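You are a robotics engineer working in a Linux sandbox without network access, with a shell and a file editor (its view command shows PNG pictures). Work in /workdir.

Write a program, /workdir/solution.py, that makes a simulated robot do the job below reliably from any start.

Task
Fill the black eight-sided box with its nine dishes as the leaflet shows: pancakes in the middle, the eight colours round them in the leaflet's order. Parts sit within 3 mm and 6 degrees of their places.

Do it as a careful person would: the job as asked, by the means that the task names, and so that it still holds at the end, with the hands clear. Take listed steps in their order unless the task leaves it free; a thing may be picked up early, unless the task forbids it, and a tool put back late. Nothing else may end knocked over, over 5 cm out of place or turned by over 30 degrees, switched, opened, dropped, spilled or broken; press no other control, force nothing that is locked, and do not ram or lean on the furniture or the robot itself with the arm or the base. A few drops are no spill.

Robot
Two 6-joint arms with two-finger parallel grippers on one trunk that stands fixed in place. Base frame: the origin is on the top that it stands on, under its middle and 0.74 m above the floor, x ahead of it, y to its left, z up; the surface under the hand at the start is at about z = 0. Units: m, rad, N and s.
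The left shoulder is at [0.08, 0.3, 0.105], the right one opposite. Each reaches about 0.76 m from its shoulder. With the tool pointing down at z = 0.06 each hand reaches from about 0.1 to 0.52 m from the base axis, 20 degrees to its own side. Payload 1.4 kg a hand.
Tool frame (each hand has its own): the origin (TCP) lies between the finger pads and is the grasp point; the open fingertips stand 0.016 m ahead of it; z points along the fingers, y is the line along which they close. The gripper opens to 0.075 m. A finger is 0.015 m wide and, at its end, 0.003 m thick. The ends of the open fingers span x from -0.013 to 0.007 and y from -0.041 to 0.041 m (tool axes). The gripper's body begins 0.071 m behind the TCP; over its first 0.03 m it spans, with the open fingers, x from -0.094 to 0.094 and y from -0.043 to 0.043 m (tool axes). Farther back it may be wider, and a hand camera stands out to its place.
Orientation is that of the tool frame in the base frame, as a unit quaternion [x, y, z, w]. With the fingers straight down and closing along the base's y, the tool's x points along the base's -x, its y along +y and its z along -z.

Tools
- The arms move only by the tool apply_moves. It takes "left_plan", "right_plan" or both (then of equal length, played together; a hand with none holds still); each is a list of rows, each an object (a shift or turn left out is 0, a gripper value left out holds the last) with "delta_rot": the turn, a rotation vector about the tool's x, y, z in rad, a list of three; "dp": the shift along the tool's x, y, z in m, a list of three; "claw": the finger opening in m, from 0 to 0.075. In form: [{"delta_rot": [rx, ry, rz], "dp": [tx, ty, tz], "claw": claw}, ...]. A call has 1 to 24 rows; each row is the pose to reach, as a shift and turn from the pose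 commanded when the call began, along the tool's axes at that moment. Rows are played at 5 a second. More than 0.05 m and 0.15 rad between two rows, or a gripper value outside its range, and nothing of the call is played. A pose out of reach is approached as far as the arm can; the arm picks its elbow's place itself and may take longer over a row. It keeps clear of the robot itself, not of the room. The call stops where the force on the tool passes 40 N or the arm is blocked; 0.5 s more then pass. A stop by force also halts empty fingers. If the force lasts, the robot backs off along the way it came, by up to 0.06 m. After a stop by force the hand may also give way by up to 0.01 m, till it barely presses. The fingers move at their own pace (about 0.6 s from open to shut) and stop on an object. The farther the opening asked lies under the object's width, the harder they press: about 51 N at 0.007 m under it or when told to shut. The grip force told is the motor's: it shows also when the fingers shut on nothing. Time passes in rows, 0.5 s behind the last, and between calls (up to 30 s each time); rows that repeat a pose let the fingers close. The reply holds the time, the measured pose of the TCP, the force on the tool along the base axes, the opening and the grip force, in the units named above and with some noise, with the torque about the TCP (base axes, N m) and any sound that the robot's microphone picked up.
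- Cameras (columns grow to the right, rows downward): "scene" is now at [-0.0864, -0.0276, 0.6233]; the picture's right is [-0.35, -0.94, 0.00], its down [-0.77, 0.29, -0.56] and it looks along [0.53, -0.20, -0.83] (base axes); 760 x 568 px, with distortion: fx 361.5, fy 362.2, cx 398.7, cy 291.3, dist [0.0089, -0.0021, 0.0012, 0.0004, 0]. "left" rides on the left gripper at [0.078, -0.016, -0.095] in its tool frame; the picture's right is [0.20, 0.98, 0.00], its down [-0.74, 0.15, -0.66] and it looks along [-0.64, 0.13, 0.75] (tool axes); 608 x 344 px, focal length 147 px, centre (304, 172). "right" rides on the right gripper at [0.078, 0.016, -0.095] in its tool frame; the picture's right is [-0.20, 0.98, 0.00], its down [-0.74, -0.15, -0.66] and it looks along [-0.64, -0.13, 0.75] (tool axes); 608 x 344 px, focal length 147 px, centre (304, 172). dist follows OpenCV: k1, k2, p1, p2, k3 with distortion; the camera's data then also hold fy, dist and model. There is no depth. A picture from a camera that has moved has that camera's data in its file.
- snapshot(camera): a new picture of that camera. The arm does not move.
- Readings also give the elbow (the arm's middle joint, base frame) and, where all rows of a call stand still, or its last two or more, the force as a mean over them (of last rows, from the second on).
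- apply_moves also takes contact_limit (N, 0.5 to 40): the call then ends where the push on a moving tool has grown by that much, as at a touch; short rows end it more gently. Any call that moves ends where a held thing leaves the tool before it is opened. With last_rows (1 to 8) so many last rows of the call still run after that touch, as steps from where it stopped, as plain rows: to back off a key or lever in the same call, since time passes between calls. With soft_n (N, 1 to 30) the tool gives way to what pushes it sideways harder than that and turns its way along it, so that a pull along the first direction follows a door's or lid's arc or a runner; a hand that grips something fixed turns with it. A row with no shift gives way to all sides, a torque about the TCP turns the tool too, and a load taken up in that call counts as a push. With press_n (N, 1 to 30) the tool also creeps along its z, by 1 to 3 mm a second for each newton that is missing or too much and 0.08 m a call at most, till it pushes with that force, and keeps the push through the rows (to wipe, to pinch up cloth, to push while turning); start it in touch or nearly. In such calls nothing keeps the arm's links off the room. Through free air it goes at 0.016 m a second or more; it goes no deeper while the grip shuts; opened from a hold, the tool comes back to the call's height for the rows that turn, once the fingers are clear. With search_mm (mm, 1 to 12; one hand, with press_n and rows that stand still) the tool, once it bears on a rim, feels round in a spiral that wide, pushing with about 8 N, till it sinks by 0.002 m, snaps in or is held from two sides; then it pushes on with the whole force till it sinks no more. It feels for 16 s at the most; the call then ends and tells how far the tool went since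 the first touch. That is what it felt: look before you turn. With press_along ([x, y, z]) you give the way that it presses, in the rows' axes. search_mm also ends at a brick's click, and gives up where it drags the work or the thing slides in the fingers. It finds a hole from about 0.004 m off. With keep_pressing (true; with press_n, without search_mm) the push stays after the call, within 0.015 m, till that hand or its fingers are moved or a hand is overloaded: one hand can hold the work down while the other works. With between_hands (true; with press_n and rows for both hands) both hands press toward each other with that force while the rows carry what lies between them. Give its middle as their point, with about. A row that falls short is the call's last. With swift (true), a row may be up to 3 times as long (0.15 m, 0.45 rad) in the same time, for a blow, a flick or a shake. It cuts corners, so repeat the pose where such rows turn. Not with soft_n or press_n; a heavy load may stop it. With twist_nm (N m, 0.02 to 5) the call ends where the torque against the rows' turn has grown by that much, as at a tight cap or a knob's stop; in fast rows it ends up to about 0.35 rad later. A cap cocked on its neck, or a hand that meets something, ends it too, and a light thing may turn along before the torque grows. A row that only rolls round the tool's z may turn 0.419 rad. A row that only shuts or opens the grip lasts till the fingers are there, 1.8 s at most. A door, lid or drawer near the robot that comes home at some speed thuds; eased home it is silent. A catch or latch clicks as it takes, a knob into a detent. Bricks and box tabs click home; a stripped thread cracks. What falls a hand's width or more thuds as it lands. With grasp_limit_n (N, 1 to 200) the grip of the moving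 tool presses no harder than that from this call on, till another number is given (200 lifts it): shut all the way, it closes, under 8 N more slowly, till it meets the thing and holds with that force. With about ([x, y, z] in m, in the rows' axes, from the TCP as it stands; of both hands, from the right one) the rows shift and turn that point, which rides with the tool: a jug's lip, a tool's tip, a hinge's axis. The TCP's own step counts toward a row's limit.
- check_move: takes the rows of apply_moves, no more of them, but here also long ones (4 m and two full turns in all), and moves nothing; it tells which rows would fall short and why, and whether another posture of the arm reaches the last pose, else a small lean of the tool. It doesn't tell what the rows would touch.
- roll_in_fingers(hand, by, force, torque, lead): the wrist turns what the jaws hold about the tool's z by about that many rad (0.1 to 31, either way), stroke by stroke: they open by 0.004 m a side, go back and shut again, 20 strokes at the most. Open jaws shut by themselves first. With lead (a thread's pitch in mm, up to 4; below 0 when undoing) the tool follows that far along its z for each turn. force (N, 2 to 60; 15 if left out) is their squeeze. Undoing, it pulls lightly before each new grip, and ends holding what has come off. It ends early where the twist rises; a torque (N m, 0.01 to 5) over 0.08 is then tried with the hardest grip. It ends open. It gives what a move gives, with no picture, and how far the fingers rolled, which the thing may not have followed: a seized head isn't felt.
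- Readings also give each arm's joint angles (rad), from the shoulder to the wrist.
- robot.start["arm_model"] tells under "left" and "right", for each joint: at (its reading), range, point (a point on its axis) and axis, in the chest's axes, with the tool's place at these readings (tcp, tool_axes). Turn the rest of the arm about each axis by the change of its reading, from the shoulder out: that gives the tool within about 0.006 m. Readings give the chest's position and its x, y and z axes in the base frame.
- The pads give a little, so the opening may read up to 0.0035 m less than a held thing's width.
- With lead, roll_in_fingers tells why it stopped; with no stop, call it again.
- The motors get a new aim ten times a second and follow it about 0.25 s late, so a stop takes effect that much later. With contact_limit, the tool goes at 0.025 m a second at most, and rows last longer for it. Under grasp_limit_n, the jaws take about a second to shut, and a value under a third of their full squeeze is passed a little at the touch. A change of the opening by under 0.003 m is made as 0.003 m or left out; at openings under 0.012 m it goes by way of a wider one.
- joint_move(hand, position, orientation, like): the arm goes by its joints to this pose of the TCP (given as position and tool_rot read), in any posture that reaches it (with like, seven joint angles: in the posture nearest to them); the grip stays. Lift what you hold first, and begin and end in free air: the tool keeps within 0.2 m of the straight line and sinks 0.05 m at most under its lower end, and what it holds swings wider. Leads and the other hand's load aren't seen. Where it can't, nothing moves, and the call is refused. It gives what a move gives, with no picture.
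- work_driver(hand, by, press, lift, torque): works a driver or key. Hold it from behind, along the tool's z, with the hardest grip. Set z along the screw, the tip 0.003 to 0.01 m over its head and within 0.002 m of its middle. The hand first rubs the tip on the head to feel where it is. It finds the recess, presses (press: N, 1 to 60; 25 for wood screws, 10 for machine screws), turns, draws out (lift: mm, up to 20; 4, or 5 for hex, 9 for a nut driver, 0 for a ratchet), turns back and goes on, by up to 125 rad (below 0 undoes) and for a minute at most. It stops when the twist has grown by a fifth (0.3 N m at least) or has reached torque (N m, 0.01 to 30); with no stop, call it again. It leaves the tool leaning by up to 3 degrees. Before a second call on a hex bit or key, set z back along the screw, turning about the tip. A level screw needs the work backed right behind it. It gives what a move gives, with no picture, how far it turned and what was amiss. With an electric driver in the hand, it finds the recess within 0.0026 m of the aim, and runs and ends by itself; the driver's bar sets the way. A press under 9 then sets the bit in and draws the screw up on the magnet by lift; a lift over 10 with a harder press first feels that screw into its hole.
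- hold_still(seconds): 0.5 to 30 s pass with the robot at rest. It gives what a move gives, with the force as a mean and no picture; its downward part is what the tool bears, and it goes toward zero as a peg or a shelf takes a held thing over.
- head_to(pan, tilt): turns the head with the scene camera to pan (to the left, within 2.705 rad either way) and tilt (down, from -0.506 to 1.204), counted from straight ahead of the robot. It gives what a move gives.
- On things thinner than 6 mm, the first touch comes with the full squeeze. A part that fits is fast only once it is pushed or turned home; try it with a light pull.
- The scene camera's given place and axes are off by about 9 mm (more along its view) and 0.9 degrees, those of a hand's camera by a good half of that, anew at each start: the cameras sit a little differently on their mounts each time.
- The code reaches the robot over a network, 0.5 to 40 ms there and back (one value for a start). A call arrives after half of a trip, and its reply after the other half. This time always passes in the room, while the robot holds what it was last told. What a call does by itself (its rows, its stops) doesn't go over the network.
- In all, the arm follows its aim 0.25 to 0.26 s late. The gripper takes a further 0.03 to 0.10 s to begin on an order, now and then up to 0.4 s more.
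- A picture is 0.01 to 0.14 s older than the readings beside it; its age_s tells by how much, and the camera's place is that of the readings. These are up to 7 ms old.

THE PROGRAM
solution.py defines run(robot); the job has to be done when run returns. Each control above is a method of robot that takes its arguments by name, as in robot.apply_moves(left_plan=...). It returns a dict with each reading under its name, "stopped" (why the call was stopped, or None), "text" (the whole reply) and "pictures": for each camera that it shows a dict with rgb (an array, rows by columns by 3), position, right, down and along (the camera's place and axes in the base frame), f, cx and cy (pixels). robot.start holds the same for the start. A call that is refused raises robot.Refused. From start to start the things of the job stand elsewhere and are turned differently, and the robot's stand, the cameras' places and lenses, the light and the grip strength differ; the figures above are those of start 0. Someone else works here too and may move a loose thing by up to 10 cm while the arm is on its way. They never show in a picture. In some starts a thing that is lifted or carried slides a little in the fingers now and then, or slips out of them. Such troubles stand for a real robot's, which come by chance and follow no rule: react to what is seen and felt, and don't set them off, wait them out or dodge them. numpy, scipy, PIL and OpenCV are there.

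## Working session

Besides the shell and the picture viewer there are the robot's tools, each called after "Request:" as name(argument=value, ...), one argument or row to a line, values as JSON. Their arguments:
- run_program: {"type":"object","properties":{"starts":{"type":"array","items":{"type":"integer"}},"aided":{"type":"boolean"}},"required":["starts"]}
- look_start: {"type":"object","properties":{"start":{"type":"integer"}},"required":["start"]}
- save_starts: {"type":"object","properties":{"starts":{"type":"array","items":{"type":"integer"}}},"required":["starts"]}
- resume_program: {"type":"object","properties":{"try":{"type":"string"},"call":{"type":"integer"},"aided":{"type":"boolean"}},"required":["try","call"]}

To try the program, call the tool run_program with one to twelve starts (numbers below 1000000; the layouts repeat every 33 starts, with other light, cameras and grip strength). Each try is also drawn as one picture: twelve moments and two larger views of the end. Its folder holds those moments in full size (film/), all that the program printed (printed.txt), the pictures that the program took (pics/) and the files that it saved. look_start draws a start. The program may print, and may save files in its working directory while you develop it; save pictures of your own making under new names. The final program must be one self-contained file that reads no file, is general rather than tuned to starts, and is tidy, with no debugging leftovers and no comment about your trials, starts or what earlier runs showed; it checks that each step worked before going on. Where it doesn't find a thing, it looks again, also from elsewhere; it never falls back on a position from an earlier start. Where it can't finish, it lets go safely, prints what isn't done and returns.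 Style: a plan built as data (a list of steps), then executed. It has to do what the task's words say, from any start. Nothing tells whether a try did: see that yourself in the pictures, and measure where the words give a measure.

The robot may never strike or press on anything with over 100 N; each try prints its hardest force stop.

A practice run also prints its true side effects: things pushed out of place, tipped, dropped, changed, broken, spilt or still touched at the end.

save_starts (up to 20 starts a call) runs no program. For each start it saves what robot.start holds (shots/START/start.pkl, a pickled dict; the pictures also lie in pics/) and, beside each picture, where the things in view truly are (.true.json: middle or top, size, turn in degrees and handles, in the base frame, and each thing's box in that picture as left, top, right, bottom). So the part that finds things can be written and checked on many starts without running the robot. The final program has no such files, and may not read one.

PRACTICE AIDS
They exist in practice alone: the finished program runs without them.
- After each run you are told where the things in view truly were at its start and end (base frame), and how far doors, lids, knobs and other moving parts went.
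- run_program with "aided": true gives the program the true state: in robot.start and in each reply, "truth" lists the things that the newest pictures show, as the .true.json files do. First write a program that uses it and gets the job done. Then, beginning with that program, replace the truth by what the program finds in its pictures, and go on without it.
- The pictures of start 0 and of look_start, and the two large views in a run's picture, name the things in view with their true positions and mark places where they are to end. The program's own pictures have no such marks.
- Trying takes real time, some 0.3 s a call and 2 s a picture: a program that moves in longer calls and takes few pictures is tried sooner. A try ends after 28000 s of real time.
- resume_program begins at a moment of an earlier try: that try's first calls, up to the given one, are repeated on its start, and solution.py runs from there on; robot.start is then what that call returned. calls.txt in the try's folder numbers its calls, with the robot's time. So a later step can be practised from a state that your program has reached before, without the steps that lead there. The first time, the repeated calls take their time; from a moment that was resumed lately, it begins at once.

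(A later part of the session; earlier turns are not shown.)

```bash
cd /workdir; cat src/a*.py src/b*.py
```

```text
"""Fill the eight-sided lacquer box with its nine dishes, as the leaflet shows.

The box, the dishes and the fingers are matched to the pictures as edge models. A Kalman
filter keeps their poses together with the errors of the arms and the cameras. Each dish is held by
its top between two parallel walls and steered into its cell by the hand's camera.
"""
import itertools
from collections import namedtuple
from contextlib import suppress
from functools import lru_cache, reduce

import cv2
import numpy as np
from scipy.ndimage import binary_fill_holes
from scipy.spatial import ConvexHull, cKDTree
from scipy.spatial.transform import Rotation
from scipy.special import ndtr

# The leaflet's view from above, clockwise from the far side.
RING = ('carrot', 'cucumber', 'beef', 'egg yolk', 'red cabbage', 'radish', 'red pepper', 'black mushroom')
DISHES = RING + ('pancake',)
HANDS = ('left', 'right')

# Each food's log colour (red, green, blue) against that of its dish's rim: in shade, and in glare.
FOOD_COLOURS = {
    'carrot': ((-0.07, -0.76, -1.47), (0.10, -0.37, -0.72)),
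    'cucumber': ((-0.74, -0.55, -1.03), (-0.28, -0.12, -0.53)),
    'beef': ((-0.73, -1.17, -1.33), (-0.42, -0.78, -0.87)),
    'egg yolk': ((0.12, -0.17, -1.61), (0.21, -0.01, -0.67)),
    'red cabbage': ((-0.92, -1.41, -0.81), (-0.52, -0.93, -0.34)),
    'radish': ((-0.09, -0.18, -0.14), (0.41, 0.32, 0.38)),
    'red pepper': ((-0.10, -1.43, -1.48), (0.03, -0.90, -0.84)),
    'black mushroom': ((-1.58, -1.67, -1.63), (-0.70, -0.75, -0.67)),
    'pancake': ((-0.27, -0.43, -0.56), (0.23, 0.08, -0.03)),
}

# Sizes in m.
BOX_OUTER, BOX_INNER, BOX_HUB, BOX_TOP, BOX_FLOOR = 0.095, 0.0872, 0.0294, 0.0283, 0.0097
WEDGE_LENGTH, WEDGE_WIDTH, WEDGE_TOP = 0.0553, 0.0681, 0.0328
CUP_APOTHEM, CUP_TOP = 0.028, 0.0467
DISH_WALL, DISH_FOOT = 0.0033, 0.003
TRAY_FLOOR, TRAY_RIM, CELL_RADIUS = 0.005, 0.013, 0.0581
FINGERTIP = np.array([0.002, 0.0, 0.016])
OPEN, GRIP_DEPTH, CARRY_HEIGHT = 0.075, 0.0125, 0.061


class Trouble(Exception):
    """A step did not work."""


# ---------------------------------------------------------------- poses

def skew(v):
    return np.array([[0, -v[2], v[1]], [v[2], 0, -v[0]], [-v[1], v[0], 0]], float)


def turn(v):
    angle, K = np.linalg.norm(v) + 1e-12, skew(v)
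    return np.eye(3) + np.sin(angle) / angle * K + (1 - np.cos(angle)) / angle ** 2 * K @ K


def pose(R=np.eye(3), p=(0, 0, 0)):
    T = np.eye(4)
    T[:3, :3], T[:3, 3] = R, p
    return T


def flat(x=0.0, y=0.0, z=0.0, yaw=0.0):
    return pose(turn([0, 0, yaw]), [x, y, z])


def inv(T):
    return pose(T[:3, :3].T, -T[:3, :3].T @ T[:3, 3])


def at(T, points):
    return np.asarray(points) @ T[:3, :3].T + T[:3, 3]


def nudge(v):
    return pose(turn(v[3:]), v[:3])


def twist(T):
    return np.r_[T[:3, 3], Rotation.from_matrix(T[:3, :3]).as_rotvec()]


def adjoint(T):
    R = T[:3, :3]
    A = np.zeros((6, 6))
    A[:3, :3], A[:3, 3:], A[3:, 3:] = R, skew(T[:3, 3]) @ R, R
    return A


def raised(T, by):
    return flat(z=by) @ T


def yaw_of(T):
    return np.arctan2(T[1, 0], T[0, 0])


def lean_of(T):
    return np.arccos(np.clip(T[2, 2], -1, 1))


def slant_of(T):
    """For a pose in a camera's frame, the angle between its upright and the way to the camera."""
    return np.arccos(-T[:3, 2] @ T[:3, 3] / np.linalg.norm(T[:3, 3]))


def wrap(angle, period=2 * np.pi):
    return (angle + period / 2) % period - period / 2


def spread(shift, lean, yaw=None, height=None):
    """Six sizes of a pose error, from mm and degrees."""
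    yaw, height = lean if yaw is None else yaw, shift if height is None else height
    return np.r_[np.array([shift, shift, height]) / 1000, np.radians([lean, lean, yaw])]


# ---------------------------------------------------------------- models

class Shape:
    """Edges cut into short pieces, and convex solids that hide what lies behind them.

    An edge's gain tells how much it counts in a fit; those of gain 1 must be found for it to hold.
    The rim holds points that are all of one colour, and so does the underside.
    """

    def __init__(self, edges, solids, outline=None, top=0.0, period=2 * np.pi, piece=0.004, rim=(), underside=()):
        ends, gain = [], []
        for a, b, g in edges:
            points = np.linspace(a, b, max(1, round(np.linalg.norm(np.subtract(b, a)) / piece)) + 1)
            ends += list(zip(points[:-1], points[1:]))
            gain += [g] * (len(points) - 1)
        self.ends, self.gain = np.array(ends), np.array(gain, float)
        planes = [np.unique(ConvexHull(s).equations.round(7), axis=0) for s in solids]
        self.planes = np.array([np.resize(p, (max(map(len, planes)), 4)) for p in planes])
        corners = np.vstack(solids)
        self.middle = (corners.min(0) + corners.max(0)) / 2
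        self.radius = np.linalg.norm(corners - self.middle, axis=1).max()
        self.outline, self.top, self.period, self.rim = outline, top, period, np.array(rim)
        self.plain = np.reshape([*rim, *underside], (-1, 3))
        self.skin = np.vstack([self.ends[:, 0], self.middle])

    def bottom(self, T):
        """The height of the lowest corner at this pose."""
        return at(T, prism(self.outline, 0, self.top))[:, 2].min()

    def hides(self, T, points):
        """Which points lie behind this shape at the pose T, all in the camera's frame."""
        middle = at(T, self.middle)
        along = points @ middle / np.linalg.norm(points, axis=1)
        near = np.nonzero(middle @ middle - along ** 2 < self.radius ** 2)[0]
        normals = self.planes[..., :3].transpose(1, 0, 2)
        start = (normals @ inv(T)[:3, 3] + self.planes[..., 3].T + 1e-4)[..., None]
        rate = normals @ (points[near] @ T[:3, :3]).T + 1e-12
        enter = np.where(rate < 0, -start / rate, 0).max(0)
        leave = np.where(rate > 0, -start / rate, 1).min(0)
        hidden = np.zeros(len(points), bool)
        hidden[near] = (enter < np.minimum(leave, 1)).any(0)
        return hidden


def octagon(apothem):
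    angles = np.radians(22.5 + 45 * np.arange(8))
    return apothem / np.cos(np.pi / 8) * np.c_[np.cos(angles), np.sin(angles)]


def wedge(inset=0.0):
    """A side dish's outline; x points to its long wall."""
    x, slope = WEDGE_LENGTH / 2 - inset, np.tan(np.pi / 8)
    wide = WEDGE_WIDTH / 2 - inset * (slope + 1 / np.cos(np.pi / 8))
    slim = wide - 2 * x * slope
    return np.array([[x, -wide], [x, wide], [-x, slim], [-x, -slim]])


def oblong(length, width):
    return np.array([[1, -1], [1, 1], [-1, 1], [-1, -1]]) * [length / 2, width / 2]


def level(outline, z):
    return np.c_[outline, np.full(len(outline), z)]


def prism(outline, low, high):
    return np.vstack([level(outline, low), level(outline, high)])


def loop(outline, z, gain):
    corners = level(outline, z)
    return [(a, b, gain) for a, b in zip(corners, np.roll(corners, -1, 0))]


def vessel(outer, inner, foot, floor, top):
    sides = zip(outer, np.roll(outer, -1, 0), np.roll(inner, -1, 0), inner)
    return [prism(np.array(side), foot, top) for side in sides] + [prism(outer, foot, floor)]


def dish_shape(outer, inner, food, top, period):
    edges = loop(outer, top, 1) + loop(inner, top, 1) + loop(outer, DISH_FOOT, 0.9) + loop(inner, food, 0)
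    edges += [(a, b, 0.5) for a, b in zip(level(outer, DISH_FOOT), level(outer, top))]
    rim = [np.linspace(a, b, round(np.linalg.norm(b - a) / 0.003), False) for a, b, _ in loop((outer + inner) / 2, top, 0)]
    underside = np.vstack([level(share * inner, DISH_FOOT) for share in (0.2, 0.45, 0.7, 0.95)])
    solids = vessel(outer, inner, DISH_FOOT, food, top)
    return Shape(edges, solids, outer, top, period, rim=np.vstack(rim), underside=underside)


def box_shape():
    outer, inner, rib = octagon(BOX_OUTER), octagon(BOX_INNER), BOX_FLOOR + 0.0004
    edges = loop(outer, BOX_TOP, 1) + loop(outer, 0, 0.7) + loop(inner, BOX_TOP, 0.4) + loop(inner, BOX_FLOOR, 0.2)
    for side in (-0.00075, 0.00075):
        edges += loop(octagon(BOX_HUB + side), rib, 0.15)
        for a, b in zip(octagon(BOX_HUB), inner):
            aside = side * np.array([-a[1], a[0]]) / np.linalg.norm(a)
            edges.append((np.r_[a + aside, rib], np.r_[b + aside, rib], 0.15))
    return Shape(edges, vessel(outer, inner, 0, BOX_FLOOR, BOX_TOP), outer, BOX_TOP, np.pi / 4, 0.005)


@lru_cache(maxsize=None)
def hand_shape(width):
    """Both fingers at this opening, and the gripper's body, in the tool's frame."""
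    corners = dict(tip=(7.0, 0, 16), toe=(-3.4, 0, 16), far=(-20.4, 0.8, -0.5), farther=(-51.5, 2.6, -37),
                   root=(8.2, 3.5, -60.9), nail=(7.0, 2.9, 16), knee=(7.3, 7.6, -11), heel=(7.5, 25.1, -53.1),
                   waist=(7.4, 1.3, -11), flank=(-29.4, 1.4, -11), toe_back=(-3.4, 2, 16), flank_back=(-29.4, 3.4, -11),
                   root_back=(7.6, 25.1, -60.9), rear=(-65, 3.5, -60.9), rear_back=(-65, 12, -60.9))
    lines = ('tip toe', 'toe far', 'far farther', 'tip root', 'tip nail', 'nail knee', 'knee heel')
    parts = ('tip toe far nail knee waist flank toe_back flank_back',
             'knee waist flank flank_back farther heel root root_back rear rear_back')
    edges, solids = [], [prism(oblong(0.1, 0.15) - [0.042, 0], -0.2, -0.061)]
    for side in (1, -1):
        place = {name: (np.array(p) / 1000 + [0, width / 2, 0]) * [1, side, 1] for name, p in corners.items()}
        edges += [(place[a], place[b], 0.5 if b == 'root' else 1) for a, b in map(str.split, lines)]
        solids += [np.array([place[name] for name in part.split()]) for part in parts]
    return Shape(edges, solids, piece=0.003)


@lru_cache(maxsize=None)
def hand_skin(width):
    """Points on the backs of both fingers and under the gripper's body, in the tool's frame."""
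    rise, share = np.mgrid[0:0.08:0.003, 0:1:10j].reshape(2, -1)
    thick = 0.003 + np.maximum(0.18 * rise, 0.42 * rise - 0.0065)
    finger = np.c_[0.0075 - share * (0.011 + rise), width / 2 + thick, FINGERTIP[2] - rise]
    body = level(np.mgrid[-0.094:0.11:21j, -0.07:0.07:15j].reshape(2, -1).T, -0.071)
    return np.vstack([finger, finger * [1, -1, 1], body])


def arm_shape(joints):
    """Blocks round an arm's links, from the places of its joints."""
    cube = prism(oblong(0.085, 0.085), -0.0425, 0.0425)
    return Shape([(joints[0], joints[0] + 0.001, 0)], [np.vstack([a + cube, b + cube]) for a, b in zip(joints, joints[1:])])


BOX = box_shape()
WEDGE = dish_shape(wedge(), wedge(DISH_WALL), 0.024, WEDGE_TOP, 2 * np.pi)
CUP = dish_shape(octagon(CUP_APOTHEM), octagon(CUP_APOTHEM - DISH_WALL), 0.035, CUP_TOP, np.pi / 4)
CELLS = [flat(z=BOX_FLOOR, yaw=k * BOX.period) @ flat(CELL_RADIUS) for k in range(8)]
SHAPES = {'box': BOX, 'pancake': CUP, **dict.fromkeys(RING, WEDGE)}


def normals_of(outline):
    run = np.roll(outline, -1, 0) - outline
    return run @ [[0, -1], [1, 0]] / (np.linalg.norm(run, axis=1)[:, None] + 1e-12)


def outside(outline, points):
    """How far points lie outside a convex outline; below zero inside it."""
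    normals = normals_of(outline)
    return (points @ normals.T - (normals * outline).sum(1)).max(-1)


def footprint(outline, T, z=0.0):
    return at(T, level(outline, z))[:, :2]


def intrusion(points, bodies, room=0.0):
    """How deep points reach into dishes or the box's wall (shape, pose), each made wider by this room."""
    depths = [0.0]
    for shape, T in bodies:
        local = at(inv(T), points)
        local = local[(local[:, 2] < shape.top) & (np.hypot(*local[:, :2].T) < shape.radius + 0.01)]
        inside = [room - outside(shape.outline, local[:, :2]), shape.top - local[:, 2], local[:, 2] + 0.01]
        if shape is BOX:
            inside.append(room + outside(octagon(BOX_INNER), local[:, :2]))
        depths.append(np.min(inside, axis=0).max(initial=0))
    return max(depths)


def gap(a, b, shifts=np.zeros(2)):
    """The room between two convex outlines, for each shift of the first; below zero where they overlap."""
    normals = np.vstack([normals_of(a), normals_of(b)])
    first, second, moved = a @ normals.T, b @ normals.T, shifts @ normals.T
    return np.maximum(second.min(0) - first.max(0) - moved, first.min(0) - second.max(0) + moved).max(-1)


# ---------------------------------------------------------------- pictures

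# What a fit's quality loses per squared standard deviation from the guess.
STRAY_COST = 0.003
# The qualities at which a fit bears out an expectation, stands on its own, and leaves no doubt.
FOUND, SURE, CLEAR = 0.46, 0.56, 0.7


class View:
    """One picture and its lens."""

    def __init__(self, picture):
        self.rgb = cv2.GaussianBlur(np.asarray(picture['rgb'], np.float32), (0, 0), 0.5)
        self.focal = np.array([picture['f'], picture.get('fy', picture['f'])])
        self.centre = np.array([picture['cx'], picture['cy']]) - 0.5
        self.dist = np.array(picture.get('dist', np.zeros(5)), float)
        axes = np.array([picture['right'], picture['down'], picture['along']]).T
        self.told = pose(Rotation.from_matrix(axes).as_matrix(), picture['position'])
        grey = self.rgb.mean(-1)
        sharp, soft = (np.hypot(*np.gradient(g)) for g in (grey, cv2.GaussianBlur(grey, (0, 0), 1.5)))
        crest = sharp >= np.minimum(cv2.dilate(sharp, np.ones((1, 3))), cv2.dilate(sharp, np.ones((3, 1))))
        crest &= soft > np.percentile(soft, 96)
        self.blur = 1.42 / np.sqrt(np.clip(np.median(sharp[crest] / soft[crest]), 1.65, 2.35) ** 2 - 1)

    def project(self, points):
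        x, y = np.moveaxis(points[..., :2] / np.maximum(points[..., 2:], 1e-3), -1, 0)
        k1, k2, p1, p2, k3 = self.dist
        r = np.minimum(x * x + y * y, 4)
        scale = 1 + r * (k1 + r * (k2 + r * k3))
        u = x * scale + 2 * p1 * x * y + p2 * (r + 2 * x * x)
        v = y * scale + 2 * p2 * x * y + p1 * (r + 2 * y * y)
        return np.stack([u, v], -1) * self.focal + self.centre

    def shows(self, points):
        uv = self.project(points)
        return ((uv > 4) & (uv < np.array(self.rgb.shape[1::-1]) - 5)).all(-1) & (points[..., 2] > 0.03)

    def visible(self, points, bodies):
        points = points[self.shows(points)]
        for shape, T in bodies:
            points = points[~shape.hides(T, points)] if len(points) else points
        return points

    def colours(self, uv):
        where = uv.reshape(len(uv), -1, 2).astype(np.float32)
        rgb = cv2.remap(self.rgb, where, None, cv2.INTER_LINEAR, borderMode=cv2.BORDER_REPLICATE)
        return rgb.reshape(uv.shape[:-1] + (3,))


class Edges:
    """The visible edge pieces of the first of some bodies (shape, pose in the camera's frame).

    A short cut across a piece is explained as blurred steps of unknown height, one for each model
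    edge that it meets. So thin rims and close neighbours do not pull an edge aside. Edges nearer
    than the picture's blur count as one.
    """
    STEP, HALF = 0.75, 6

    def __init__(self, view, bodies):
        self.view, self.pose = view, bodies[0][1]
        self.plain = view.project(view.visible(at(self.pose, bodies[0][0].plain), bodies))
< truncated lines 358-409 >
...(2)

    def rates(self):
        """Pixels across each piece per shift and turn of the body, in the body's axes."""
        P, n = self.points, self.normal * self.view.focal
        push = np.c_[n, -(n * P[:, :2]).sum(1) / P[:, 2]] / P[:, 2:] @ self.pose[:3, :3]
        return np.c_[push, np.cross(at(inv(self.pose), P), push)]

    def matches(self, reach):
        """How clearly each piece shows a step of its own, from 0 to 1, when it is slid across its edge."""
        y = np.lib.stride_tricks.sliding_window_view(self.cuts(int(reach / self.STEP)), 2 * self.HALF + 1, axis=1)
        y = self.window(y.transpose(0, 3, 1, 2).reshape(len(y), y.shape[-1], -1))
        height = self.heights @ y
        own, rest = self.apart[:, None] * height[:, 0] ** 2, ((y - self.steps @ height) ** 2).sum(1)
        own, rest = (power.reshape(len(y), -1, 3).sum(-1) for power in (own, rest))
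        return own / (own + 200 + 2 * rest)

    def patchiness(self):
        """How far the plain parts are from being of one colour."""
        if len(self.plain) < 8:
            return 0.0
        light = np.log(self.view.colours(self.plain) + 15)
        light -= np.median(light, axis=0)
        return np.minimum(np.linalg.norm(light - 0.8 * light.mean(-1, keepdims=True), axis=-1), 0.6).mean()

    def modes(self, root, off, draws, scale=1.0):
        """Distinct steps of the pose that lay the pieces on edges, the best first.

        The pose may differ from its guess by root times a vector of about unit size, and now does by off.
        Steps are drawn at that scale, and each is moved on by pulling every piece to the clearest match near it.
        """
        A = self.rates() @ root
        match = self.matches(min(30.0, 3 * scale * np.sqrt((A * A).sum(1).max()) + 1.6))
        pieces, places = np.arange(len(A)), np.arange(match.shape[1])
        pairs = (A[:, :, None] * A[:, None]).reshape(len(A), -1)
        z = scale * np.random.default_rng(0).standard_normal((draws, 6)) * np.linspace(0, 1, draws)[:, None] ** 0.3

        def index():
            return np.clip(np.round(z @ A.T / self.STEP).astype(int) + len(places) // 2, 0, len(places) - 1)

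        for reach in (4, 2.5, 1.5) if draws > 1 else (2, 1.2):
            near = np.clip(places[:, None] + np.arange(-5, 6), 0, len(places) - 1)
            pull = match[:, near] * np.exp(-(self.STEP * (near - places[:, None]) / reach) ** 2)
            aims = self.STEP * (near[places, pull.argmax(-1)] - len(places) // 2)
            pull = pull.max(-1) * self.weight[:, None]
            for _ in range(3):
                aim, weight = aims[pieces, index()], pull[pieces, index()]
                z = np.linalg.solve((weight @ pairs).reshape(-1, 6, 6) + np.eye(6), ((weight * aim) @ A - off)[..., None])[..., 0]
        score = np.average(match[pieces, index()], 1, self.weight) - STRAY_COST * ((z + off) ** 2).sum(1)
        while score.max() > 0:
            best = z[score.argmax()]
            yield root @ best
            score[np.abs((z - best) @ A.T).max(1) < 1.5] = 0

    def fine(self):
        """Shifts to a fraction of a pixel, and their weights."""
        y = self.window(self.cuts())
        height = self.heights @ y
        rest = y - self.steps @ height
        change = -self.slopes @ height
        change -= self.steps @ (self.heights @ change)
        power = (change * change).sum((1, 2)) + 1e-6
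        shifts = np.clip((change * rest).sum((1, 2)) / power, -1.5, 1.5)
        noise = 4 + ((rest - change * shifts[:, None, None]) ** 2).sum(2).mean(1)
        return shifts, 0.25 * self.weight / (0.15 ** 2 + 2 * noise / power)

    def quality(self):
        return np.average(self.matches(0)[:, 0], weights=self.weight) - 0.5 * self.patchiness()


Fit = namedtuple('Fit', 'pose rest information quality length')
Shot = namedtuple('Shot', 'view camera bodies')


def fit(view, shape, guess, doubt, others=(), riders=(), tries=1, rounds=0):
    """Fit a shape's pose in the camera's frame within the doubt (a covariance) about the guess.

    So many of the likeliest steps from the guess are tried. Further rounds begin from other poses.
    """
    def beside(other, T):
        a, b = at(guess, shape.middle), at(T, other.middle)
        da, db = np.linalg.norm(a), np.linalg.norm(b)
        widths = np.arcsin(np.minimum([shape.radius / da, other.radius / db], 1)).sum()
        return np.arccos(np.clip(a @ b / da / db, -1, 1)) < widths + 0.05

    def edges_at(T):
        return Edges(view, [(shape, T)] + others + [(s, T @ own) for s, own in riders])

    def refined(T):
        for stage in range(4):
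            edges, off = edges_at(T), twist(inv(guess) @ T)
            if edges.length < 25:
                return Fit(T, None, None, 0.0, 0.0)
            if stage == 0:
                T = T @ nudge(next(edges.modes(root, np.linalg.solve(root, off), 1), np.zeros(6)))
                continue
            J, (shifts, weights), step = edges.rates(), edges.fine(), np.zeros(6)
            for _ in range(5):
                trusted = weights / (1 + ((shifts - J @ step) / 0.4) ** 2)
                information, pull = (J.T * trusted) @ J, J.T @ (trusted * shifts)
                step = np.linalg.solve(information + prior, pull - prior @ off)
            T = T @ nudge(step)
        information += np.diag(spread(100, 60) ** -2.0)
        quality = edges.quality() - STRAY_COST * off @ prior @ off
        return Fit(T, np.linalg.solve(information, pull) - step, information, quality, edges.length)

    def best_near(T, scale):
        edges, off = edges_at(T), np.linalg.solve(root, twist(inv(guess) @ T))
        steps = itertools.islice(edges.modes(root, off, 200, scale), tries) if edges.length >= 25 else ()
        return best_of([refined(T @ nudge(step)) for step in steps], T)

    others, prior, root = [body for body in others if beside(*body)], np.linalg.inv(doubt), np.linalg.cholesky(doubt)
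    found, random = best_near(guess, 1.0), np.random.default_rng(0)
    for _ in range(rounds):
        if found.quality < CLEAR:
            found = best_of([found, best_near(found.pose, 0.4)])
        if found.quality < CLEAR:
            other = best_near(guess @ nudge(0.65 * root @ random.standard_normal(6)), 0.5)
            found = best_of([found, other, best_near(other.pose, 0.4)])
    return found


def slackened(found):
    """A fit that counts for less, because poses near it may look as good."""
    return found._replace(information=np.linalg.inv(np.linalg.inv(found.information) + np.diag(spread(1.5, 2) ** 2)))


def best_of(fits, T=None):
    return max(fits, key=lambda found: found.quality, default=Fit(T, None, None, 0.0, 0.0))


@lru_cache(maxsize=None)
def stencils(shape, cell):
    """Pairs of filters that answer to a dish's rim, or to the box's dark outline, by their turn."""
    size = int(shape.radius / cell) + 4
    grid, pairs = cell * np.moveaxis(np.mgrid[-size:size + 1, -size:size + 1], 0, -1), {}
    for yaw in np.arange(0, shape.period, 0.05 if shape is BOX else 0.13):
        distance = outside(footprint(shape.outline, flat(yaw=yaw)), grid) / cell
        nx, ny = np.gradient(distance)
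        band = np.exp(-((distance + (0 if shape is BOX else 0.8)) / 1.5) ** 2)
        pairs[yaw] = [band * part / band.sum() for part in ((nx, ny) if shape is BOX else (nx * nx - ny * ny, 2 * nx * ny))]
    return pairs


def sightings(view, camera, shape, ground, span, most, blind=None):
    """Scores and poses at which a picture has edges like those of a shape that stands on a plane.

    The plane is given by a pose, and the picture is redrawn as from above it, so far to each side.
    Blind pixels do not count.
    """
    cell, height = (0.004, shape.top / 2) if shape is BOX else (0.002, shape.top)
    x, y = np.mgrid[-span[0]:span[0]:cell, -span[1]:span[1]:cell]
    points = at(inv(camera) @ ground, np.dstack([x, y, np.full_like(x, height)]))
    shown = view.shows(points) & (np.linalg.norm(points, axis=-1) < 0.0032 * view.focal[0])
    if blind is not None:
        shown &= cv2.remap(blind, view.project(points).astype(np.float32), None, cv2.INTER_NEAREST) == 0
    if not shown.any():
        return []
    light = np.log(view.colours(view.project(points)) + 12)
    if shape is BOX:
        green = light[..., 1]
        features = [shown * g for g in np.gradient(5 * np.clip(green - np.percentile(green[shown], 65), -0.9, -0.3))]
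    else:
        gx, gy = np.gradient(light, axis=(0, 1))
        moments = np.dstack([m.sum(-1) * shown for m in (gx * gx - gy * gy, 2 * gx * gy, gx * gx + gy * gy)])
        straight, diagonal, power = cv2.split(cv2.GaussianBlur(moments, (0, 0), 0.6))
        features = [straight / (power + 0.005), diagonal / (power + 0.005)]
    best, yaws, found = np.zeros(x.shape), np.zeros(x.shape), []
    for yaw, pair in stencils(shape, cell).items():
        score = sum(cv2.filter2D(feature, -1, stencil) for feature, stencil in zip(features, pair))
        yaws[score > best] = yaw
        best = np.maximum(best, score)
    while len(found) < most and best.max() > 0.12:
        i = np.unravel_index(best.argmax(), best.shape)
        found.append((best[i], ground @ flat(x[i], y[i], 0, yaws[i])))
        best[np.hypot(x - x[i], y - y[i]) < 0.3 * shape.radius] = 0
    return found


def table_sightings(view, camera, shape):
    ground = flat(0.32, -0.19, 0.0 if shape is BOX else TRAY_FLOOR)
    return [T for _, T in sightings(view, camera, shape, ground, (0.3, 0.59), 16 if shape is WEDGE else 3)]


def perched_sightings(shot, shape, place):
    """Scores and poses near a place for an unknown dish that shows its rim and may rest on other things."""
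    view, camera, bodies = shot
    blind = np.zeros(view.rgb.shape[:2], np.uint8)
    for other, T in bodies:
        ends = at(T, other.ends[other.gain == 1])
        cv2.polylines(blind, view.project(ends[view.shows(ends).all(1)]).round().astype(np.int32), False, 1, 4)
    place = np.r_[place, 0.05]
    ray = (place - camera[:3, 3]) / np.linalg.norm(place - camera[:3, 3])
    for lean, ways in ((0, 1), (22, 6), (44, 10)):
        for bearing in np.linspace(0, 2 * np.pi, ways, endpoint=False):
            R = turn([0, 0, bearing]) @ turn([0, np.radians(lean), 0])
            for farther in (-0.045, -0.022, 0.0, 0.025) if R[:, 2] @ ray < -0.5 else ():
                ground = pose(R, place + farther * ray) @ flat(z=-shape.top)
                yield from sightings(view, camera, shape, ground, (0.1, 0.1), 2, blind)


def glaze(shot, points):
    """Whether a picture has an unknown dish's pale glaze at these points: 1, 0, or 0.4 where it cannot tell."""
    view, camera, bodies = shot
    red, green, _ = cv2.split(view.rgb)
    pale = binary_fill_holes((green > 0.95 * red) & (green > 45))
    rays = level((np.indices(red.shape)[::-1].reshape(2, -1).T - view.centre) / view.focal, 1.0)
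    answer = pale.astype(np.float32)
    for shape, T in bodies:
        answer[shape.hides(T, rays).reshape(red.shape) & ~(pale & (shape is BOX))] = 0.4
    uv = view.project(at(inv(camera), points)).astype(np.float32).reshape(len(points), -1, 2)
    return cv2.remap(answer, uv, None, cv2.INTER_LINEAR, borderValue=0.4).reshape(points.shape[:-1])


def tipped_sightings(shots, shape, place):
    """Scores and poses near a place at which a dish tipped on the table would fill the glaze in all pictures."""
    cell, reach, margin = 0.004, 25, 12
    steps = np.arange(-reach - margin, reach + margin + 1)
    voxels = cell * np.stack(np.meshgrid(steps, steps, np.arange(22), indexing='ij'), -1) + [*place, 0]
    filled = np.mean([glaze(shot, voxels) for shot in shots], axis=0)
    windows = np.lib.stride_tricks.sliding_window_view(filled, (2 * reach + 1, 2 * reach + 1), (0, 1))
    points = 0.92 * (shape.skin[::2] - shape.middle) + shape.middle
    hinges, yaws = np.arange(0, shape.period, np.pi / 8), np.arange(0, 2 * np.pi, np.pi / 12)
    for lean, hinge, yaw in itertools.product(np.radians([50, 70, 90]), hinges, yaws):
        T = flat(yaw=yaw) @ pose(turn([lean, 0, 0])) @ flat(yaw=hinge) @ flat(*-shape.middle)
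        T = raised(T, 0.001 - shape.bottom(T))
        i, j, k = np.round(at(T, points) / cell).astype(int).T
        score = windows[i + margin, j + margin, k].mean(0)
        i, j = np.unravel_index(score.argmax(), score.shape)
        yield score[i, j], flat(*voxels[i + margin, j + margin, 0]) @ T


def consensus(shots, shape, T):
    """The pose near this one on which the pictures agree, and the mean quality of their fits."""
    middle, quality = flat(*shape.middle), 1.0
    for sizes in (spread(5, 9), spread(2.5, 4), spread(1.5, 2)):
        fits = [(camera, fit(view, shape, inv(camera) @ T, np.diag(sizes ** 2), bodies, tries=2))
                for view, camera, bodies in shots if quality > FOUND]
        fits = [found._replace(pose=camera @ found.pose) for camera, found in fits if found.length]
        if not fits:
            return T, 0.0
        step = np.median([twist(inv(T @ middle) @ found.pose @ middle) for found in fits], axis=0)
        T, quality = T @ middle @ nudge(step) @ inv(middle), np.mean([found.quality for found in fits])
    return T, quality


def lookalikes(shape, T):
    """The poses at which a shape has nearly the same outline: a wedge is almost a triangle."""
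    angles = np.radians([0, 112.5, -112.5] if shape is WEDGE else [0])
    return [T @ flat(0.0045, yaw=angle) @ flat(-0.0045) for angle in angles]


def food_misses(view, shape, T, others):
    """How unlike each dish's colours are those at this pose in the camera's frame; None if they are hidden."""
    grid = np.mgrid[-0.03:0.03:0.002, -0.03:0.03:0.002].reshape(2, -1).T
    colours = []
    for points in (level(grid[outside(shape.outline, grid) < -0.007], shape.top - 0.008), shape.rim):
        shown = view.visible(at(T, points), [(shape, T), *others])
        if len(shown) < 0.5 * len(points):
            return None
        colours.append(np.log(np.median(view.colours(view.project(shown)), axis=0) + 8))
    food, rim = colours
    misses = dict.fromkeys(DISHES, 1.0)
    for name in DISHES:
        if SHAPES[name] is shape and rim[1] - rim[0] > -0.05:
            tones = np.linspace(*FOOD_COLOURS[name], 20) - (food - rim)
            misses[name] = np.linalg.norm(tones - 0.65 * tones.mean(1, keepdims=True), axis=1).min()
    return misses


def identify(view, shape, T, others):
    """Like food_misses, but None unless the dish is seen whole and from its open side."""
    whole = view.shows(at(T, shape.rim)).all() and slant_of(T) < 1.1
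    if whole and Edges(view, [(shape, T), *others]).length > 0.75 * Edges(view, [(shape, T)]).length:
        return food_misses(view, shape, T, others)
    return None


def may_be(name, misses, margin):
    """Whether a dish's colours are like this one's, and within a margin of the likest."""
    return misses[name] < min(0.3, min(misses.values())) + margin
```

```bash
cd /workdir; sed -n 55,118p src/b_vision.py; cat src/c_world.py
```

```text
    than the picture's blur count as one.
    """
    STEP, HALF = 0.75, 6

    def __init__(self, view, bodies):
        self.view, self.pose = view, bodies[0][1]
        self.plain = view.project(view.visible(at(self.pose, bodies[0][0].plain), bodies))
        ends = np.vstack([at(T, shape.ends) for shape, T in bodies])
        gain = np.zeros(len(ends))
        gain[:len(bodies[0][0].gain)] = bodies[0][0].gain
        points = ends.mean(1)
        uv = view.project(points)
        own = uv[gain > 0]
        keep = np.nonzero(view.shows(points) & ((uv > own.min(0) - 9) & (uv < own.max(0) + 9)).all(1))[0]
        for shape, T in bodies:
            keep = keep[~shape.hides(T, points[keep])]
        uv, gain = view.project(ends[keep]), gain[keep]
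        middle, run = uv.mean(1), uv[:, 1] - uv[:, 0]
        size = np.linalg.norm(run, axis=1) + 1e-9
        tangent = run / size[:, None]
        used = (gain > 0) & (size > 0.7)
        self.points, self.gain, self.size = points[keep][used], gain[used], size[used]
        self.length = self.size[self.gain == 1].sum()
        if used.sum() < 28:
            self.length = 0.0
            return
        self.middle, self.normal = middle[used], tangent[used] @ [[0, 1], [-1, 0]]
        self.taps = run[used][:, None] * np.array([-0.33, 0, 0.33])[:, None]

        near = cKDTree(middle).query(self.middle, k=28)[1]
        offsets = uv[near] - self.middle[:, None, None]
        a, b = ((offsets * axis[:, None, None]).sum(-1) for axis in (tangent[used], self.normal))
        meets = a[..., 0] * a[..., 1] < 0
        where = b[..., 0] + (b[..., 1] - b[..., 0]) * a[..., 0] / np.where(meets, a[..., 0] - a[..., 1], 1)
        where = np.where(meets & (np.abs(where) < 6), where, 99)
        where[:, 1:][np.abs(where[:, 1:]) < 0.95 * view.blur] = 99
        first = np.argsort(np.abs(where), axis=1)[:, :5]
        near, where = np.take_along_axis(near, first, 1), np.take_along_axis(where, first, 1)
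        slant = np.maximum(np.abs((tangent[near] * tangent[used][:, None]).sum(-1)), 0.3)
        x = (self.across()[:, None] - where[:, None]) * slant[:, None] / view.blur
        self.steps = self.window(ndtr(x))
        moving = (gain[near] > 0) & (slant > 0.9)
        self.slopes = self.window(np.exp(-x * x / 2) / (np.sqrt(2 * np.pi) * view.blur) * moving[:, None])
        back = self.steps.transpose(0, 2, 1)
        inverse = np.linalg.inv(back @ self.steps + 0.01 * np.eye(5))
        self.heights, self.apart = inverse @ back, 1 / inverse[:, 0, 0]
        self.weight = self.gain * np.minimum(self.size / 4, 1)

    def window(self, cuts):
        """Cuts without their mean, fading towards their ends."""
        fade = np.exp(-(self.across() / 5) ** 2)[:, None]
        return (cuts - (cuts * fade).sum(-2, keepdims=True) / fade.sum()) * np.sqrt(fade)

    def across(self, extra=0):
        return self.STEP * np.arange(-self.HALF - extra, self.HALF + extra + 1)

    def cuts(self, extra=0):
        line = self.across(extra)[:, None, None] * self.normal[:, None, None]
        return self.view.colours(self.middle[:, None, None] + self.taps[:, None] + line).mean(2)

    def rates(self):
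        """Pixels across each piece per shift and turn of the body, in the body's axes."""
        P, n = self.points, self.normal * self.view.focal
        push = np.c_[n, -(n * P[:, :2]).sum(1) / P[:, 2]] / P[:, 2:] @ self.pose[:3, :3]
# ---------------------------------------------------------------- what is where

class Chain:
    """An arm's joints as the robot reckons them."""
    JOINTS = [0, 1, 3, 4, 5, 6]

    def __init__(self, start, hand):
        model = start['arm_model'][hand]
        chest = pose(np.transpose(start['chest axes']), start['chest position'])
        self.zero, self.limits, points, axes = (np.array(model[k])[self.JOINTS] for k in ('at', 'range', 'point', 'axis'))
        self.points, self.axes = at(chest, points), axes @ chest[:3, :3].T / np.linalg.norm(axes, axis=1)[:, None]
        self.screws = np.c_[np.cross(self.points, self.axes), self.axes]
        self.tool = chest @ pose(Rotation.from_matrix(np.transpose(model['tool_axes'])).as_matrix(), model['tcp'])

    def forward(self, q):
        """The tool's pose, and its shift and turn per joint angle in its own axes."""
        T, screws = np.eye(4), []
        for point, axis, screw, angle in zip(self.points, self.axes, self.screws, q - self.zero):
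            screws.append(adjoint(T) @ screw)
            R = turn(axis * angle)
            T = T @ pose(R, point - R @ point)
        T = T @ self.tool
        return T, adjoint(inv(T)) @ np.transpose(screws)

    def skeleton(self, q):
        """The places of the joints from the base to the wrist, and of the tool."""
        T, places = np.eye(4), []
        for point, axis, angle in zip(self.points, self.axes, q - self.zero):
            places.append(at(T, point))
            T = T @ pose(turn(axis * angle), point - turn(axis * angle) @ point)
        return places[:4] + [at(T, self.tool[:3, 3])]

    def inverse(self, T, q):
        """The joint angles near q that give this pose, or None."""
        for _ in range(12):
            reached, J = self.forward(q)
            error = twist(inv(reached) @ T)
            if np.abs(error).max() < 1e-5:
                return q
            step = np.linalg.solve(J.T @ J + 1e-7 * np.eye(6), J.T @ error)
            q = q + step * min(1, 0.6 / np.abs(step).max())
        return None

    def polar(self, T):
        """A place's bearing and distance from the arm's upright axis."""
        x, y = T[:2, 3] - self.points[0, :2]
        return np.arctan2(y, x), np.hypot(x, y)


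class Estimate(namedtuple('Estimate', 'pose rates')):
    """A pose, and its shift and turn in its own axes per unknown of the filter."""

    def then(self, other):
        return Estimate(self.pose @ other.pose, adjoint(inv(other.pose)) @ self.rates + other.rates)

    def inverse(self):
        return Estimate(inv(self.pose), -adjoint(self.pose) @ self.rates)


class World:
    """A Kalman filter over the things' poses and the errors of the arms and the cameras.

    A thing's pose is kept in the frame of what carries it: the table, the box or a hand.
    """
    ARM_ERRORS = {'base': spread(10, 0.9), 'wrist': spread(2, 0.6), 'play': spread(0.8, 0.25),
                  'mount': spread(3.5, 0.35, height=5.5), 'offsets': np.array([10, 30, 30, 60, 40, 50]) / 1000}
    ODD = 30

    def __init__(self, start):
        names = ['scene'] + list(SHAPES) + [(hand, part) for hand in HANDS for part in self.ARM_ERRORS]
        self.rows = {name: slice(6 * i, 6 * i + 6) for i, name in enumerate(names)}
        self.cov = np.zeros((6 * len(names), 6 * len(names)))
        self.value, self.carrier, self.misses, self.lost, self.vacated = {}, {}, {}, set(SHAPES), []
        self.chain = {hand: Chain(start, hand) for hand in HANDS}
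        self.joints = {hand: self.chain[hand].zero for hand in HANDS}
        self.width = {hand: start[hand + '_width'] for hand in HANDS}
        self.mount = {hand: inv(self.chain[hand].tool) @ View(start['pictures'][hand]).told for hand in HANDS}
        self.reset('scene', View(start['pictures']['scene']).told, spread(7, 0.8, height=12))
        for hand, (part, sizes) in itertools.product(HANDS, self.ARM_ERRORS.items()):
            self.reset((hand, part), {'mount': self.mount[hand], 'offsets': np.zeros(6)}.get(part, np.eye(4)), sizes)

    def reset(self, name, value, sizes):
        self.value[name] = value
        self.cov[self.rows[name]] = self.cov[:, self.rows[name]] = 0
        self.loosen(name, sizes)

    def loosen(self, name, sizes):
        self.cov[self.rows[name], self.rows[name]] += np.diag(sizes ** 2)

    def put(self, name, carrier, T, sizes):
        self.carrier[name] = carrier
        self.lost.discard(name)
        self.reset(name, T, sizes)

    def lose(self, *names):
        """Take things as gone from where they were."""
        for name in set(names) - self.lost:
            if self.carrier[name] in HANDS:
                self.stand(name, self.where(name), spread(30, 20))
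            self.lost.add(name)

    def moved(self, hand, q):
        """Take new joint readings. The arm's play is drawn anew as far as it has gone."""
        way = np.abs(q - self.joints[hand]).max()
        self.joints[hand] = q
        if way > 0.002:
            keep, play = 0.93 * np.exp(-way / 0.4), (hand, 'play')
            self.value[play] = nudge(keep * twist(self.value[play]))
            self.cov[self.rows[play]] *= keep
            self.cov[:, self.rows[play]] *= keep
            self.loosen(play, np.sqrt(1 - keep ** 2) * self.ARM_ERRORS['play'])
            self.loosen((hand, 'offsets'), np.full(6, 0.001 * np.sqrt(way)))

    def unknown(self, name):
        T, J = self.value[name], np.eye(6)
        if name[1] == 'offsets':
            T, J = self.chain[name[0]].forward(self.joints[name[0]] + T)
        rates = np.zeros((6, len(self.cov)))
        rates[:, self.rows[name]] = J
        return Estimate(T, rates)

    def estimate(self, name):
        """Where a thing or a hand's tool is, in the table's frame."""
        if name == 'table':
            return Estimate(np.eye(4), np.zeros((6, len(self.cov))))
        if name in HANDS:
            return reduce(Estimate.then, (self.unknown((name, part)) for part in ('base', 'offsets', 'wrist', 'play')))
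        return self.estimate(self.carrier[name]).then(self.unknown(name))

    def camera(self, name):
        return self.unknown(name) if name == 'scene' else self.estimate(name).then(self.unknown((name, 'mount')))

    def seen_from(self, camera, name):
        return self.camera(camera).inverse().then(self.estimate(name))

    def where(self, name):
        return self.estimate(name).pose

    def known(self, names=SHAPES):
        return [name for name in names if name not in self.lost and self.carrier[name] not in self.lost]

    def riders(self, name):
        return [rider for rider, carrier in self.carrier.items() if carrier == name and rider not in self.lost]

    def outline(self, name):
        return footprint(SHAPES[name].outline, self.where(name), SHAPES[name].top)

    @staticmethod
    def noise(name, found):
        """The covariance of a fit: from the picture's grain, and from the model."""
        sizes = spread(0.2, 0.4, 0.2) if name in DISHES else spread(0.15, 0.12)
        return 3 * np.linalg.inv(found.information) + np.diag(sizes ** 2)

    def upsets(self, name):
        """The covariances of what may have befallen a thing, from slight to gross."""
        if name not in SHAPES:
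            return []
        if self.carrier[name] in HANDS:
            jaws = adjoint(inv(self.value[name]) @ flat(*FINGERTIP))
            slide = jaws @ np.diag(np.r_[0.004, 0, 0.005, 0, 0.16, 0] ** 2) @ jaws.T
            return [0.1 * slide, slide + np.diag(spread(0.3, 0.3) ** 2)]
        sizes = (spread(3, 0, 4, 0), spread(6, 8)) if name in DISHES else (spread(2, 0, 1, 0), spread(7, 0, 4, 0))
        return [np.diag(size ** 2) for size in sizes]

    def surprise(self, camera, name, found, upset=0.0):
        """The squared number of standard deviations by which a fit misses what is expected."""
        guess, J = self.seen_from(camera, name)
        miss = twist(inv(guess) @ found.pose) + found.rest
        return miss @ np.linalg.solve(J @ self.cov @ J.T + self.noise(name, found) + upset, miss)

    def measure(self, camera, name, found):
        """Take in a fit. Where it is far from what was expected, the thing or the arm has been upset."""
        if name in SHAPES and self.surprise(camera, name, found) > self.ODD:
            fitting = (upset for upset in self.upsets(name) if self.surprise(camera, name, found, upset) < self.ODD)
            self.cov[self.rows[name], self.rows[name]] += next(fitting, np.diag(spread(15, 20) ** 2))
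            if camera in HANDS and self.carrier[name] != camera:
                self.loosen((camera, 'play'), 2 * self.ARM_ERRORS['play'])
        before, step, noise = dict(self.value), np.zeros(len(self.cov)), self.noise(name, found)
        for _ in range(3):
            guess, J = self.seen_from(camera, name)
            gain = np.linalg.solve(J @ self.cov @ J.T + noise, J @ self.cov).T
            step = gain @ (twist(inv(guess) @ found.pose) + found.rest + J @ step)
            for key, value in before.items():
                change = step[self.rows[key]]
                self.value[key] = value + change if value.ndim == 1 else value @ nudge(change)
        keep = np.eye(len(self.cov)) - gain @ J
        self.cov = keep @ self.cov @ keep.T + gain @ noise @ gain.T

    def bodies(self, camera):
        """The shapes before a camera, each with its pose in the camera's frame."""
        back = inv(self.camera(camera).pose)
        bodies = {name: (SHAPES[name], back @ self.where(name)) for name in self.known()}
        if camera in HANDS:
            bodies[camera] = hand_shape(round(self.width[camera], 4)), back @ self.where(camera)
        else:
            bodies.update({hand: (arm_shape(self.chain[hand].skeleton(self.joints[hand])), back) for hand in HANDS})
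        return bodies

    def track(self, view, camera, name, insist=False):
        """Fit a thing, or the camera's own fingers, near where it should be. Tells if it is there."""
        others = self.bodies(camera)
        shape, guess = others.pop(name)
        riders = [(others.pop(rider)[0], self.value[rider]) for rider in self.riders(name)]
        others, J = list(others.values()), self.seen_from(camera, name).rates
        doubt = 2 * J @ self.cov @ J.T + np.diag(spread(0.5, 0.5) ** 2)
        vague = min(int(np.sqrt(np.trace(doubt[:3, :3])) / 0.006), 10)
        found = fit(view, shape, guess, doubt, others, riders, tries=2 if vague else 1, rounds=vague)
        for upset in self.upsets(name) if insist else ():
            if found.quality < CLEAR or self.carrier[name] in HANDS:
                wide = fit(view, shape, guess, doubt + upset, others, riders, tries=3, rounds=1)
                clash = name in DISHES and self.clash(shape, self.camera(camera).pose @ wide.pose, name) > 0.0018
                if wide.quality > max(found.quality + 0.08, SURE - 0.03) and not clash:
                    found = wide
        if found.quality < np.interp(vague, [0, 1, 5], [FOUND, SURE, SURE + 0.08]):
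            return False
        if name in SHAPES and not insist and self.surprise(camera, name, found) > self.ODD:
            return False
        misses = food_misses(view, shape, found.pose, others) if vague and name in DISHES else None
        if misses and not may_be(name, misses, 0.2):
            return False
        self.measure(camera, name, slackened(found) if vague and name in SHAPES else found)
        return True

    def observe(self, view, camera, wanted=(), most=4):
        """Follow the wanted things and the largest others in a picture. Tells which were seen.

        A thing that should be in plain view of a hand's camera and is not there counts as lost.
        """
        if camera in HANDS:
            self.moved(camera, self.chain[camera].inverse(view.told @ inv(self.mount[camera]), self.joints[camera]))
        bodies, size, plain = self.bodies(camera), {}, set()
        for name in self.known():
            shape, T = bodies[name]
            points = at(T, shape.ends[shape.gain == 1].mean(1))
            share = len(view.visible(points, [body for n, body in bodies.items() if n != name])) / len(points)
            pixels = share * view.focal[0] * shape.radius / np.linalg.norm(points, axis=1).mean()
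            crowded = self.carrier[name] == 'box'
            if (share > 0.25 and pixels > 13) or (share > 0.1 and pixels > 8 and (name == 'box' or self.tipped(name))):
                size[name] = pixels
            if share > (0.85 if name in DISHES else 0.6) and pixels > 22 and slant_of(T) < (0.8 if crowded else 1.1):
                plain.add(name)
        names = [n for i, n in enumerate(sorted(size, key=size.get, reverse=True)) if i < most or n in wanted]
        names.sort(key=lambda name: name not in plain)
        seen = {name for name in names if self.track(view, camera, name, name in wanted and size[name] > 13)}
        if len(seen.intersection(self.riders('box'))) >= 2:
            seen.add('box')
        for name in names if camera in HANDS else ():
            if name in plain - seen and name in self.known() and self.carrier[name] not in HANDS:
                if name not in wanted and self.track(view, camera, name, True):
                    seen.add(name)
                else:
                    self.lose(name)
        return seen.intersection(self.known())

    def review(self, view, camera, names):
        """Lose those standing dishes whose food, over the last pictures, is more like another's."""
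        bodies = self.bodies(camera)
        for name in self.known(DISHES):
            if name in names and self.carrier[name] not in HANDS and slant_of(bodies[name][1]) < 0.8:
                misses = food_misses(view, *bodies[name], [body for n, body in bodies.items() if n != name])
                if misses and min(misses.values()) < 0.3:
                    self.misses[name] = {food: (miss + self.misses[name][food]) / 2 for food, miss in misses.items()}
                if not may_be(name, self.misses[name], 0.08):
                    self.lose(name)

    def faces_right(self, view, camera, name):
        """Whether a close picture shows a dish turned as it is taken to be."""
        others = self.bodies(camera)
        shape, guess = others.pop(name)
        doubt = np.diag(spread(2, 1, 4, 1) ** 2)
        fits = [fit(view, shape, T, doubt, list(others.values()), tries=2) for T in lookalikes(shape, guess)]
        return self.tipped(name) or np.argmax([found.quality for found in fits]) == 0

    def tipped(self, name):
        return lean_of(self.where(name)) > 0.5

    def in_box(self, T):
        return 'box' not in self.lost and outside(self.outline('box'), T[:2, 3]) < 0

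    def on_tray(self, name):
        T = self.where(name)
        return self.carrier[name] == 'table' and abs(T[2, 3] - TRAY_FLOOR) < 0.002 and lean_of(T) < 0.03

    def tray_floors(self):
        """On each side of the box, the outline of the level ground on which dishes stand or have stood."""
        outlines = self.vacated + [self.outline(name) for name in self.known(DISHES) if self.on_tray(name)]
        sides = [[o for o in outlines if side * (o[0, 1] - self.where('box')[1, 3]) > 0] for side in (1, -1)]
        return [points[ConvexHull(points).vertices] for points in (np.vstack(side) for side in sides if side)]

    def stand(self, name, T, sizes):
        """Take a thing as standing level at about this pose."""
        carrier, height = ('table', 0.0) if name == 'box' else ('box', BOX_FLOOR) if self.in_box(T) else ('table', TRAY_FLOOR)
        T = inv(self.where(carrier)) @ T
        self.put(name, carrier, flat(T[0, 3], T[1, 3], height, yaw_of(T)), sizes)

    def search(self, view, camera):
        """Look for the lost things all over a picture: first the box, then the dishes."""
        if 'box' in self.lost:
            self.search_box(view, camera)
        if self.lost and 'box' not in self.lost:
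            self.search_dishes(view, camera)

    def search_box(self, view, camera):
        C, others = self.camera(camera).pose, list(self.bodies(camera).values())
        guesses = table_sightings(view, C, BOX)
        if 'box' in self.value:
            last = self.where('box')
            guesses = [last] + [flat(*T[:3, 3], yaw_of(last) + wrap(yaw_of(T) - yaw_of(last), BOX.period)) for T in guesses]
        riders = [(SHAPES[rider], self.value[rider]) for rider in self.riders('box')]
        fits = [fit(view, BOX, inv(C) @ T, np.diag(spread(7, 1, 4, 6) ** 2), others, riders, tries=2) for T in guesses]
        found = best_of(fits)
        if found.quality > SURE:
            self.stand('box', C @ found.pose, spread(30, 0.25, 20, 0.4))
            self.measure(camera, 'box', found)

    def search_dishes(self, view, camera):
        """Fit the lost dishes where they were, in the box's cells, and wherever the picture suggests one."""
        C, others, fits = self.camera(camera).pose, list(self.bodies(camera).values()), []
        for shape, cells in ((CUP, [flat(z=BOX_FLOOR)]), (WEDGE, CELLS)):
            lost = [name for name in DISHES if name in self.lost and SHAPES[name] is shape]
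            if lost:
                likely = [self.where(name) for name in lost if name in self.value] + [self.where('box') @ T for T in cells]
                guesses = [(T, spread(1.5, 0.7, 2, 1)) for T in likely]
                guesses += [(T, spread(4, 1, 5, 6)) for place in table_sightings(view, C, shape) for T in lookalikes(shape, place)]
                fits += [(shape, fit(view, shape, inv(C) @ T, np.diag(sizes ** 2), others, tries=2))
                         for T, sizes in guesses if self.clash(shape, T) < 0.012]
        claimed = []
        for shape, found in sorted(fits, key=lambda pair: -pair[1].quality):
            T = self.camera(camera).pose @ found.pose
            bettered = any(np.linalg.norm(T[:2, 3] - place) < 0.02 for place in claimed)
            if found.quality < SURE or bettered or self.clash(shape, T) > 0.0028:
                continue
            claimed.append(T[:2, 3])
            misses = identify(view, shape, found.pose, self.bodies(camera).values()) if slant_of(found.pose) < 1 else None
            if misses and self.lost:
                name = min(self.lost, key=misses.get)
                if may_be(name, misses, 0.08):
                    self.stand(name, T, spread(30, 2, 20, 4) if name in self.value else spread(30, 0.25, 20, 0.4))
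                    self.misses[name] = misses
                    self.measure(camera, name, found)

    def shot(self, view, camera):
        return Shot(view, self.camera(camera).pose, list(self.bodies(camera).values()))

    def search_fallen(self, shots, name):
        """Look round the last place of a lost dish, which may lean, lie on its side or rest on others.

        The likeliest pose becomes its last place. It counts as found if a picture shows its food there.
        """
        def possible(T, depth):
            return -depth < shape.bottom(T) < 0.055 and self.clash(shape, T) < depth

        def likeliest(scored, count):
            return itertools.islice((T for _, T in sorted(scored, key=lambda pair: -pair[0]) if possible(T, 0.012)), count)

        def shows_food(T):
            misses = (identify(view, shape, inv(camera) @ T, bodies) for view, camera, bodies in shots)
            return any(may_be(name, miss, 0.15) for miss in misses if miss)

        shape, place = SHAPES[name], self.where(name)[:2, 3]
        perched = [T for near in likeliest(perched_sightings(shots[-1], shape, place), 15) for T in lookalikes(shape, near)]
        perched = [(quality, T) for T, quality in (consensus(shots[-1:], shape, T) for T in perched)]
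        guesses = [*likeliest(perched, 3), *likeliest(tipped_sightings(shots, shape, place), 10 * (len(shots) > 2))]
        fits = [consensus(shots, shape, T) for T in guesses]
        fits = [(shows_food(T), quality, T) for T, quality in fits if quality > SURE + 0.05 and possible(T, 0.005)]
        if fits:
            known, _, T = max(fits, key=lambda found: found[:2])
            self.put(name, 'table', T, spread(3, 3))
            if not known:
                self.lose(name)

    def standing(self, but=None):
        """The shapes and poses of the box and of the dishes that are not held."""
        return [(SHAPES[n], self.where(n)) for n in self.known() if n != but and self.carrier[n] not in HANDS]

    def clash(self, shape, T, but=None):
        """How deep a dish at this pose would reach into a standing one, or into the box's wall."""
        return intrusion(at(T, shape.skin), self.standing(but))
```

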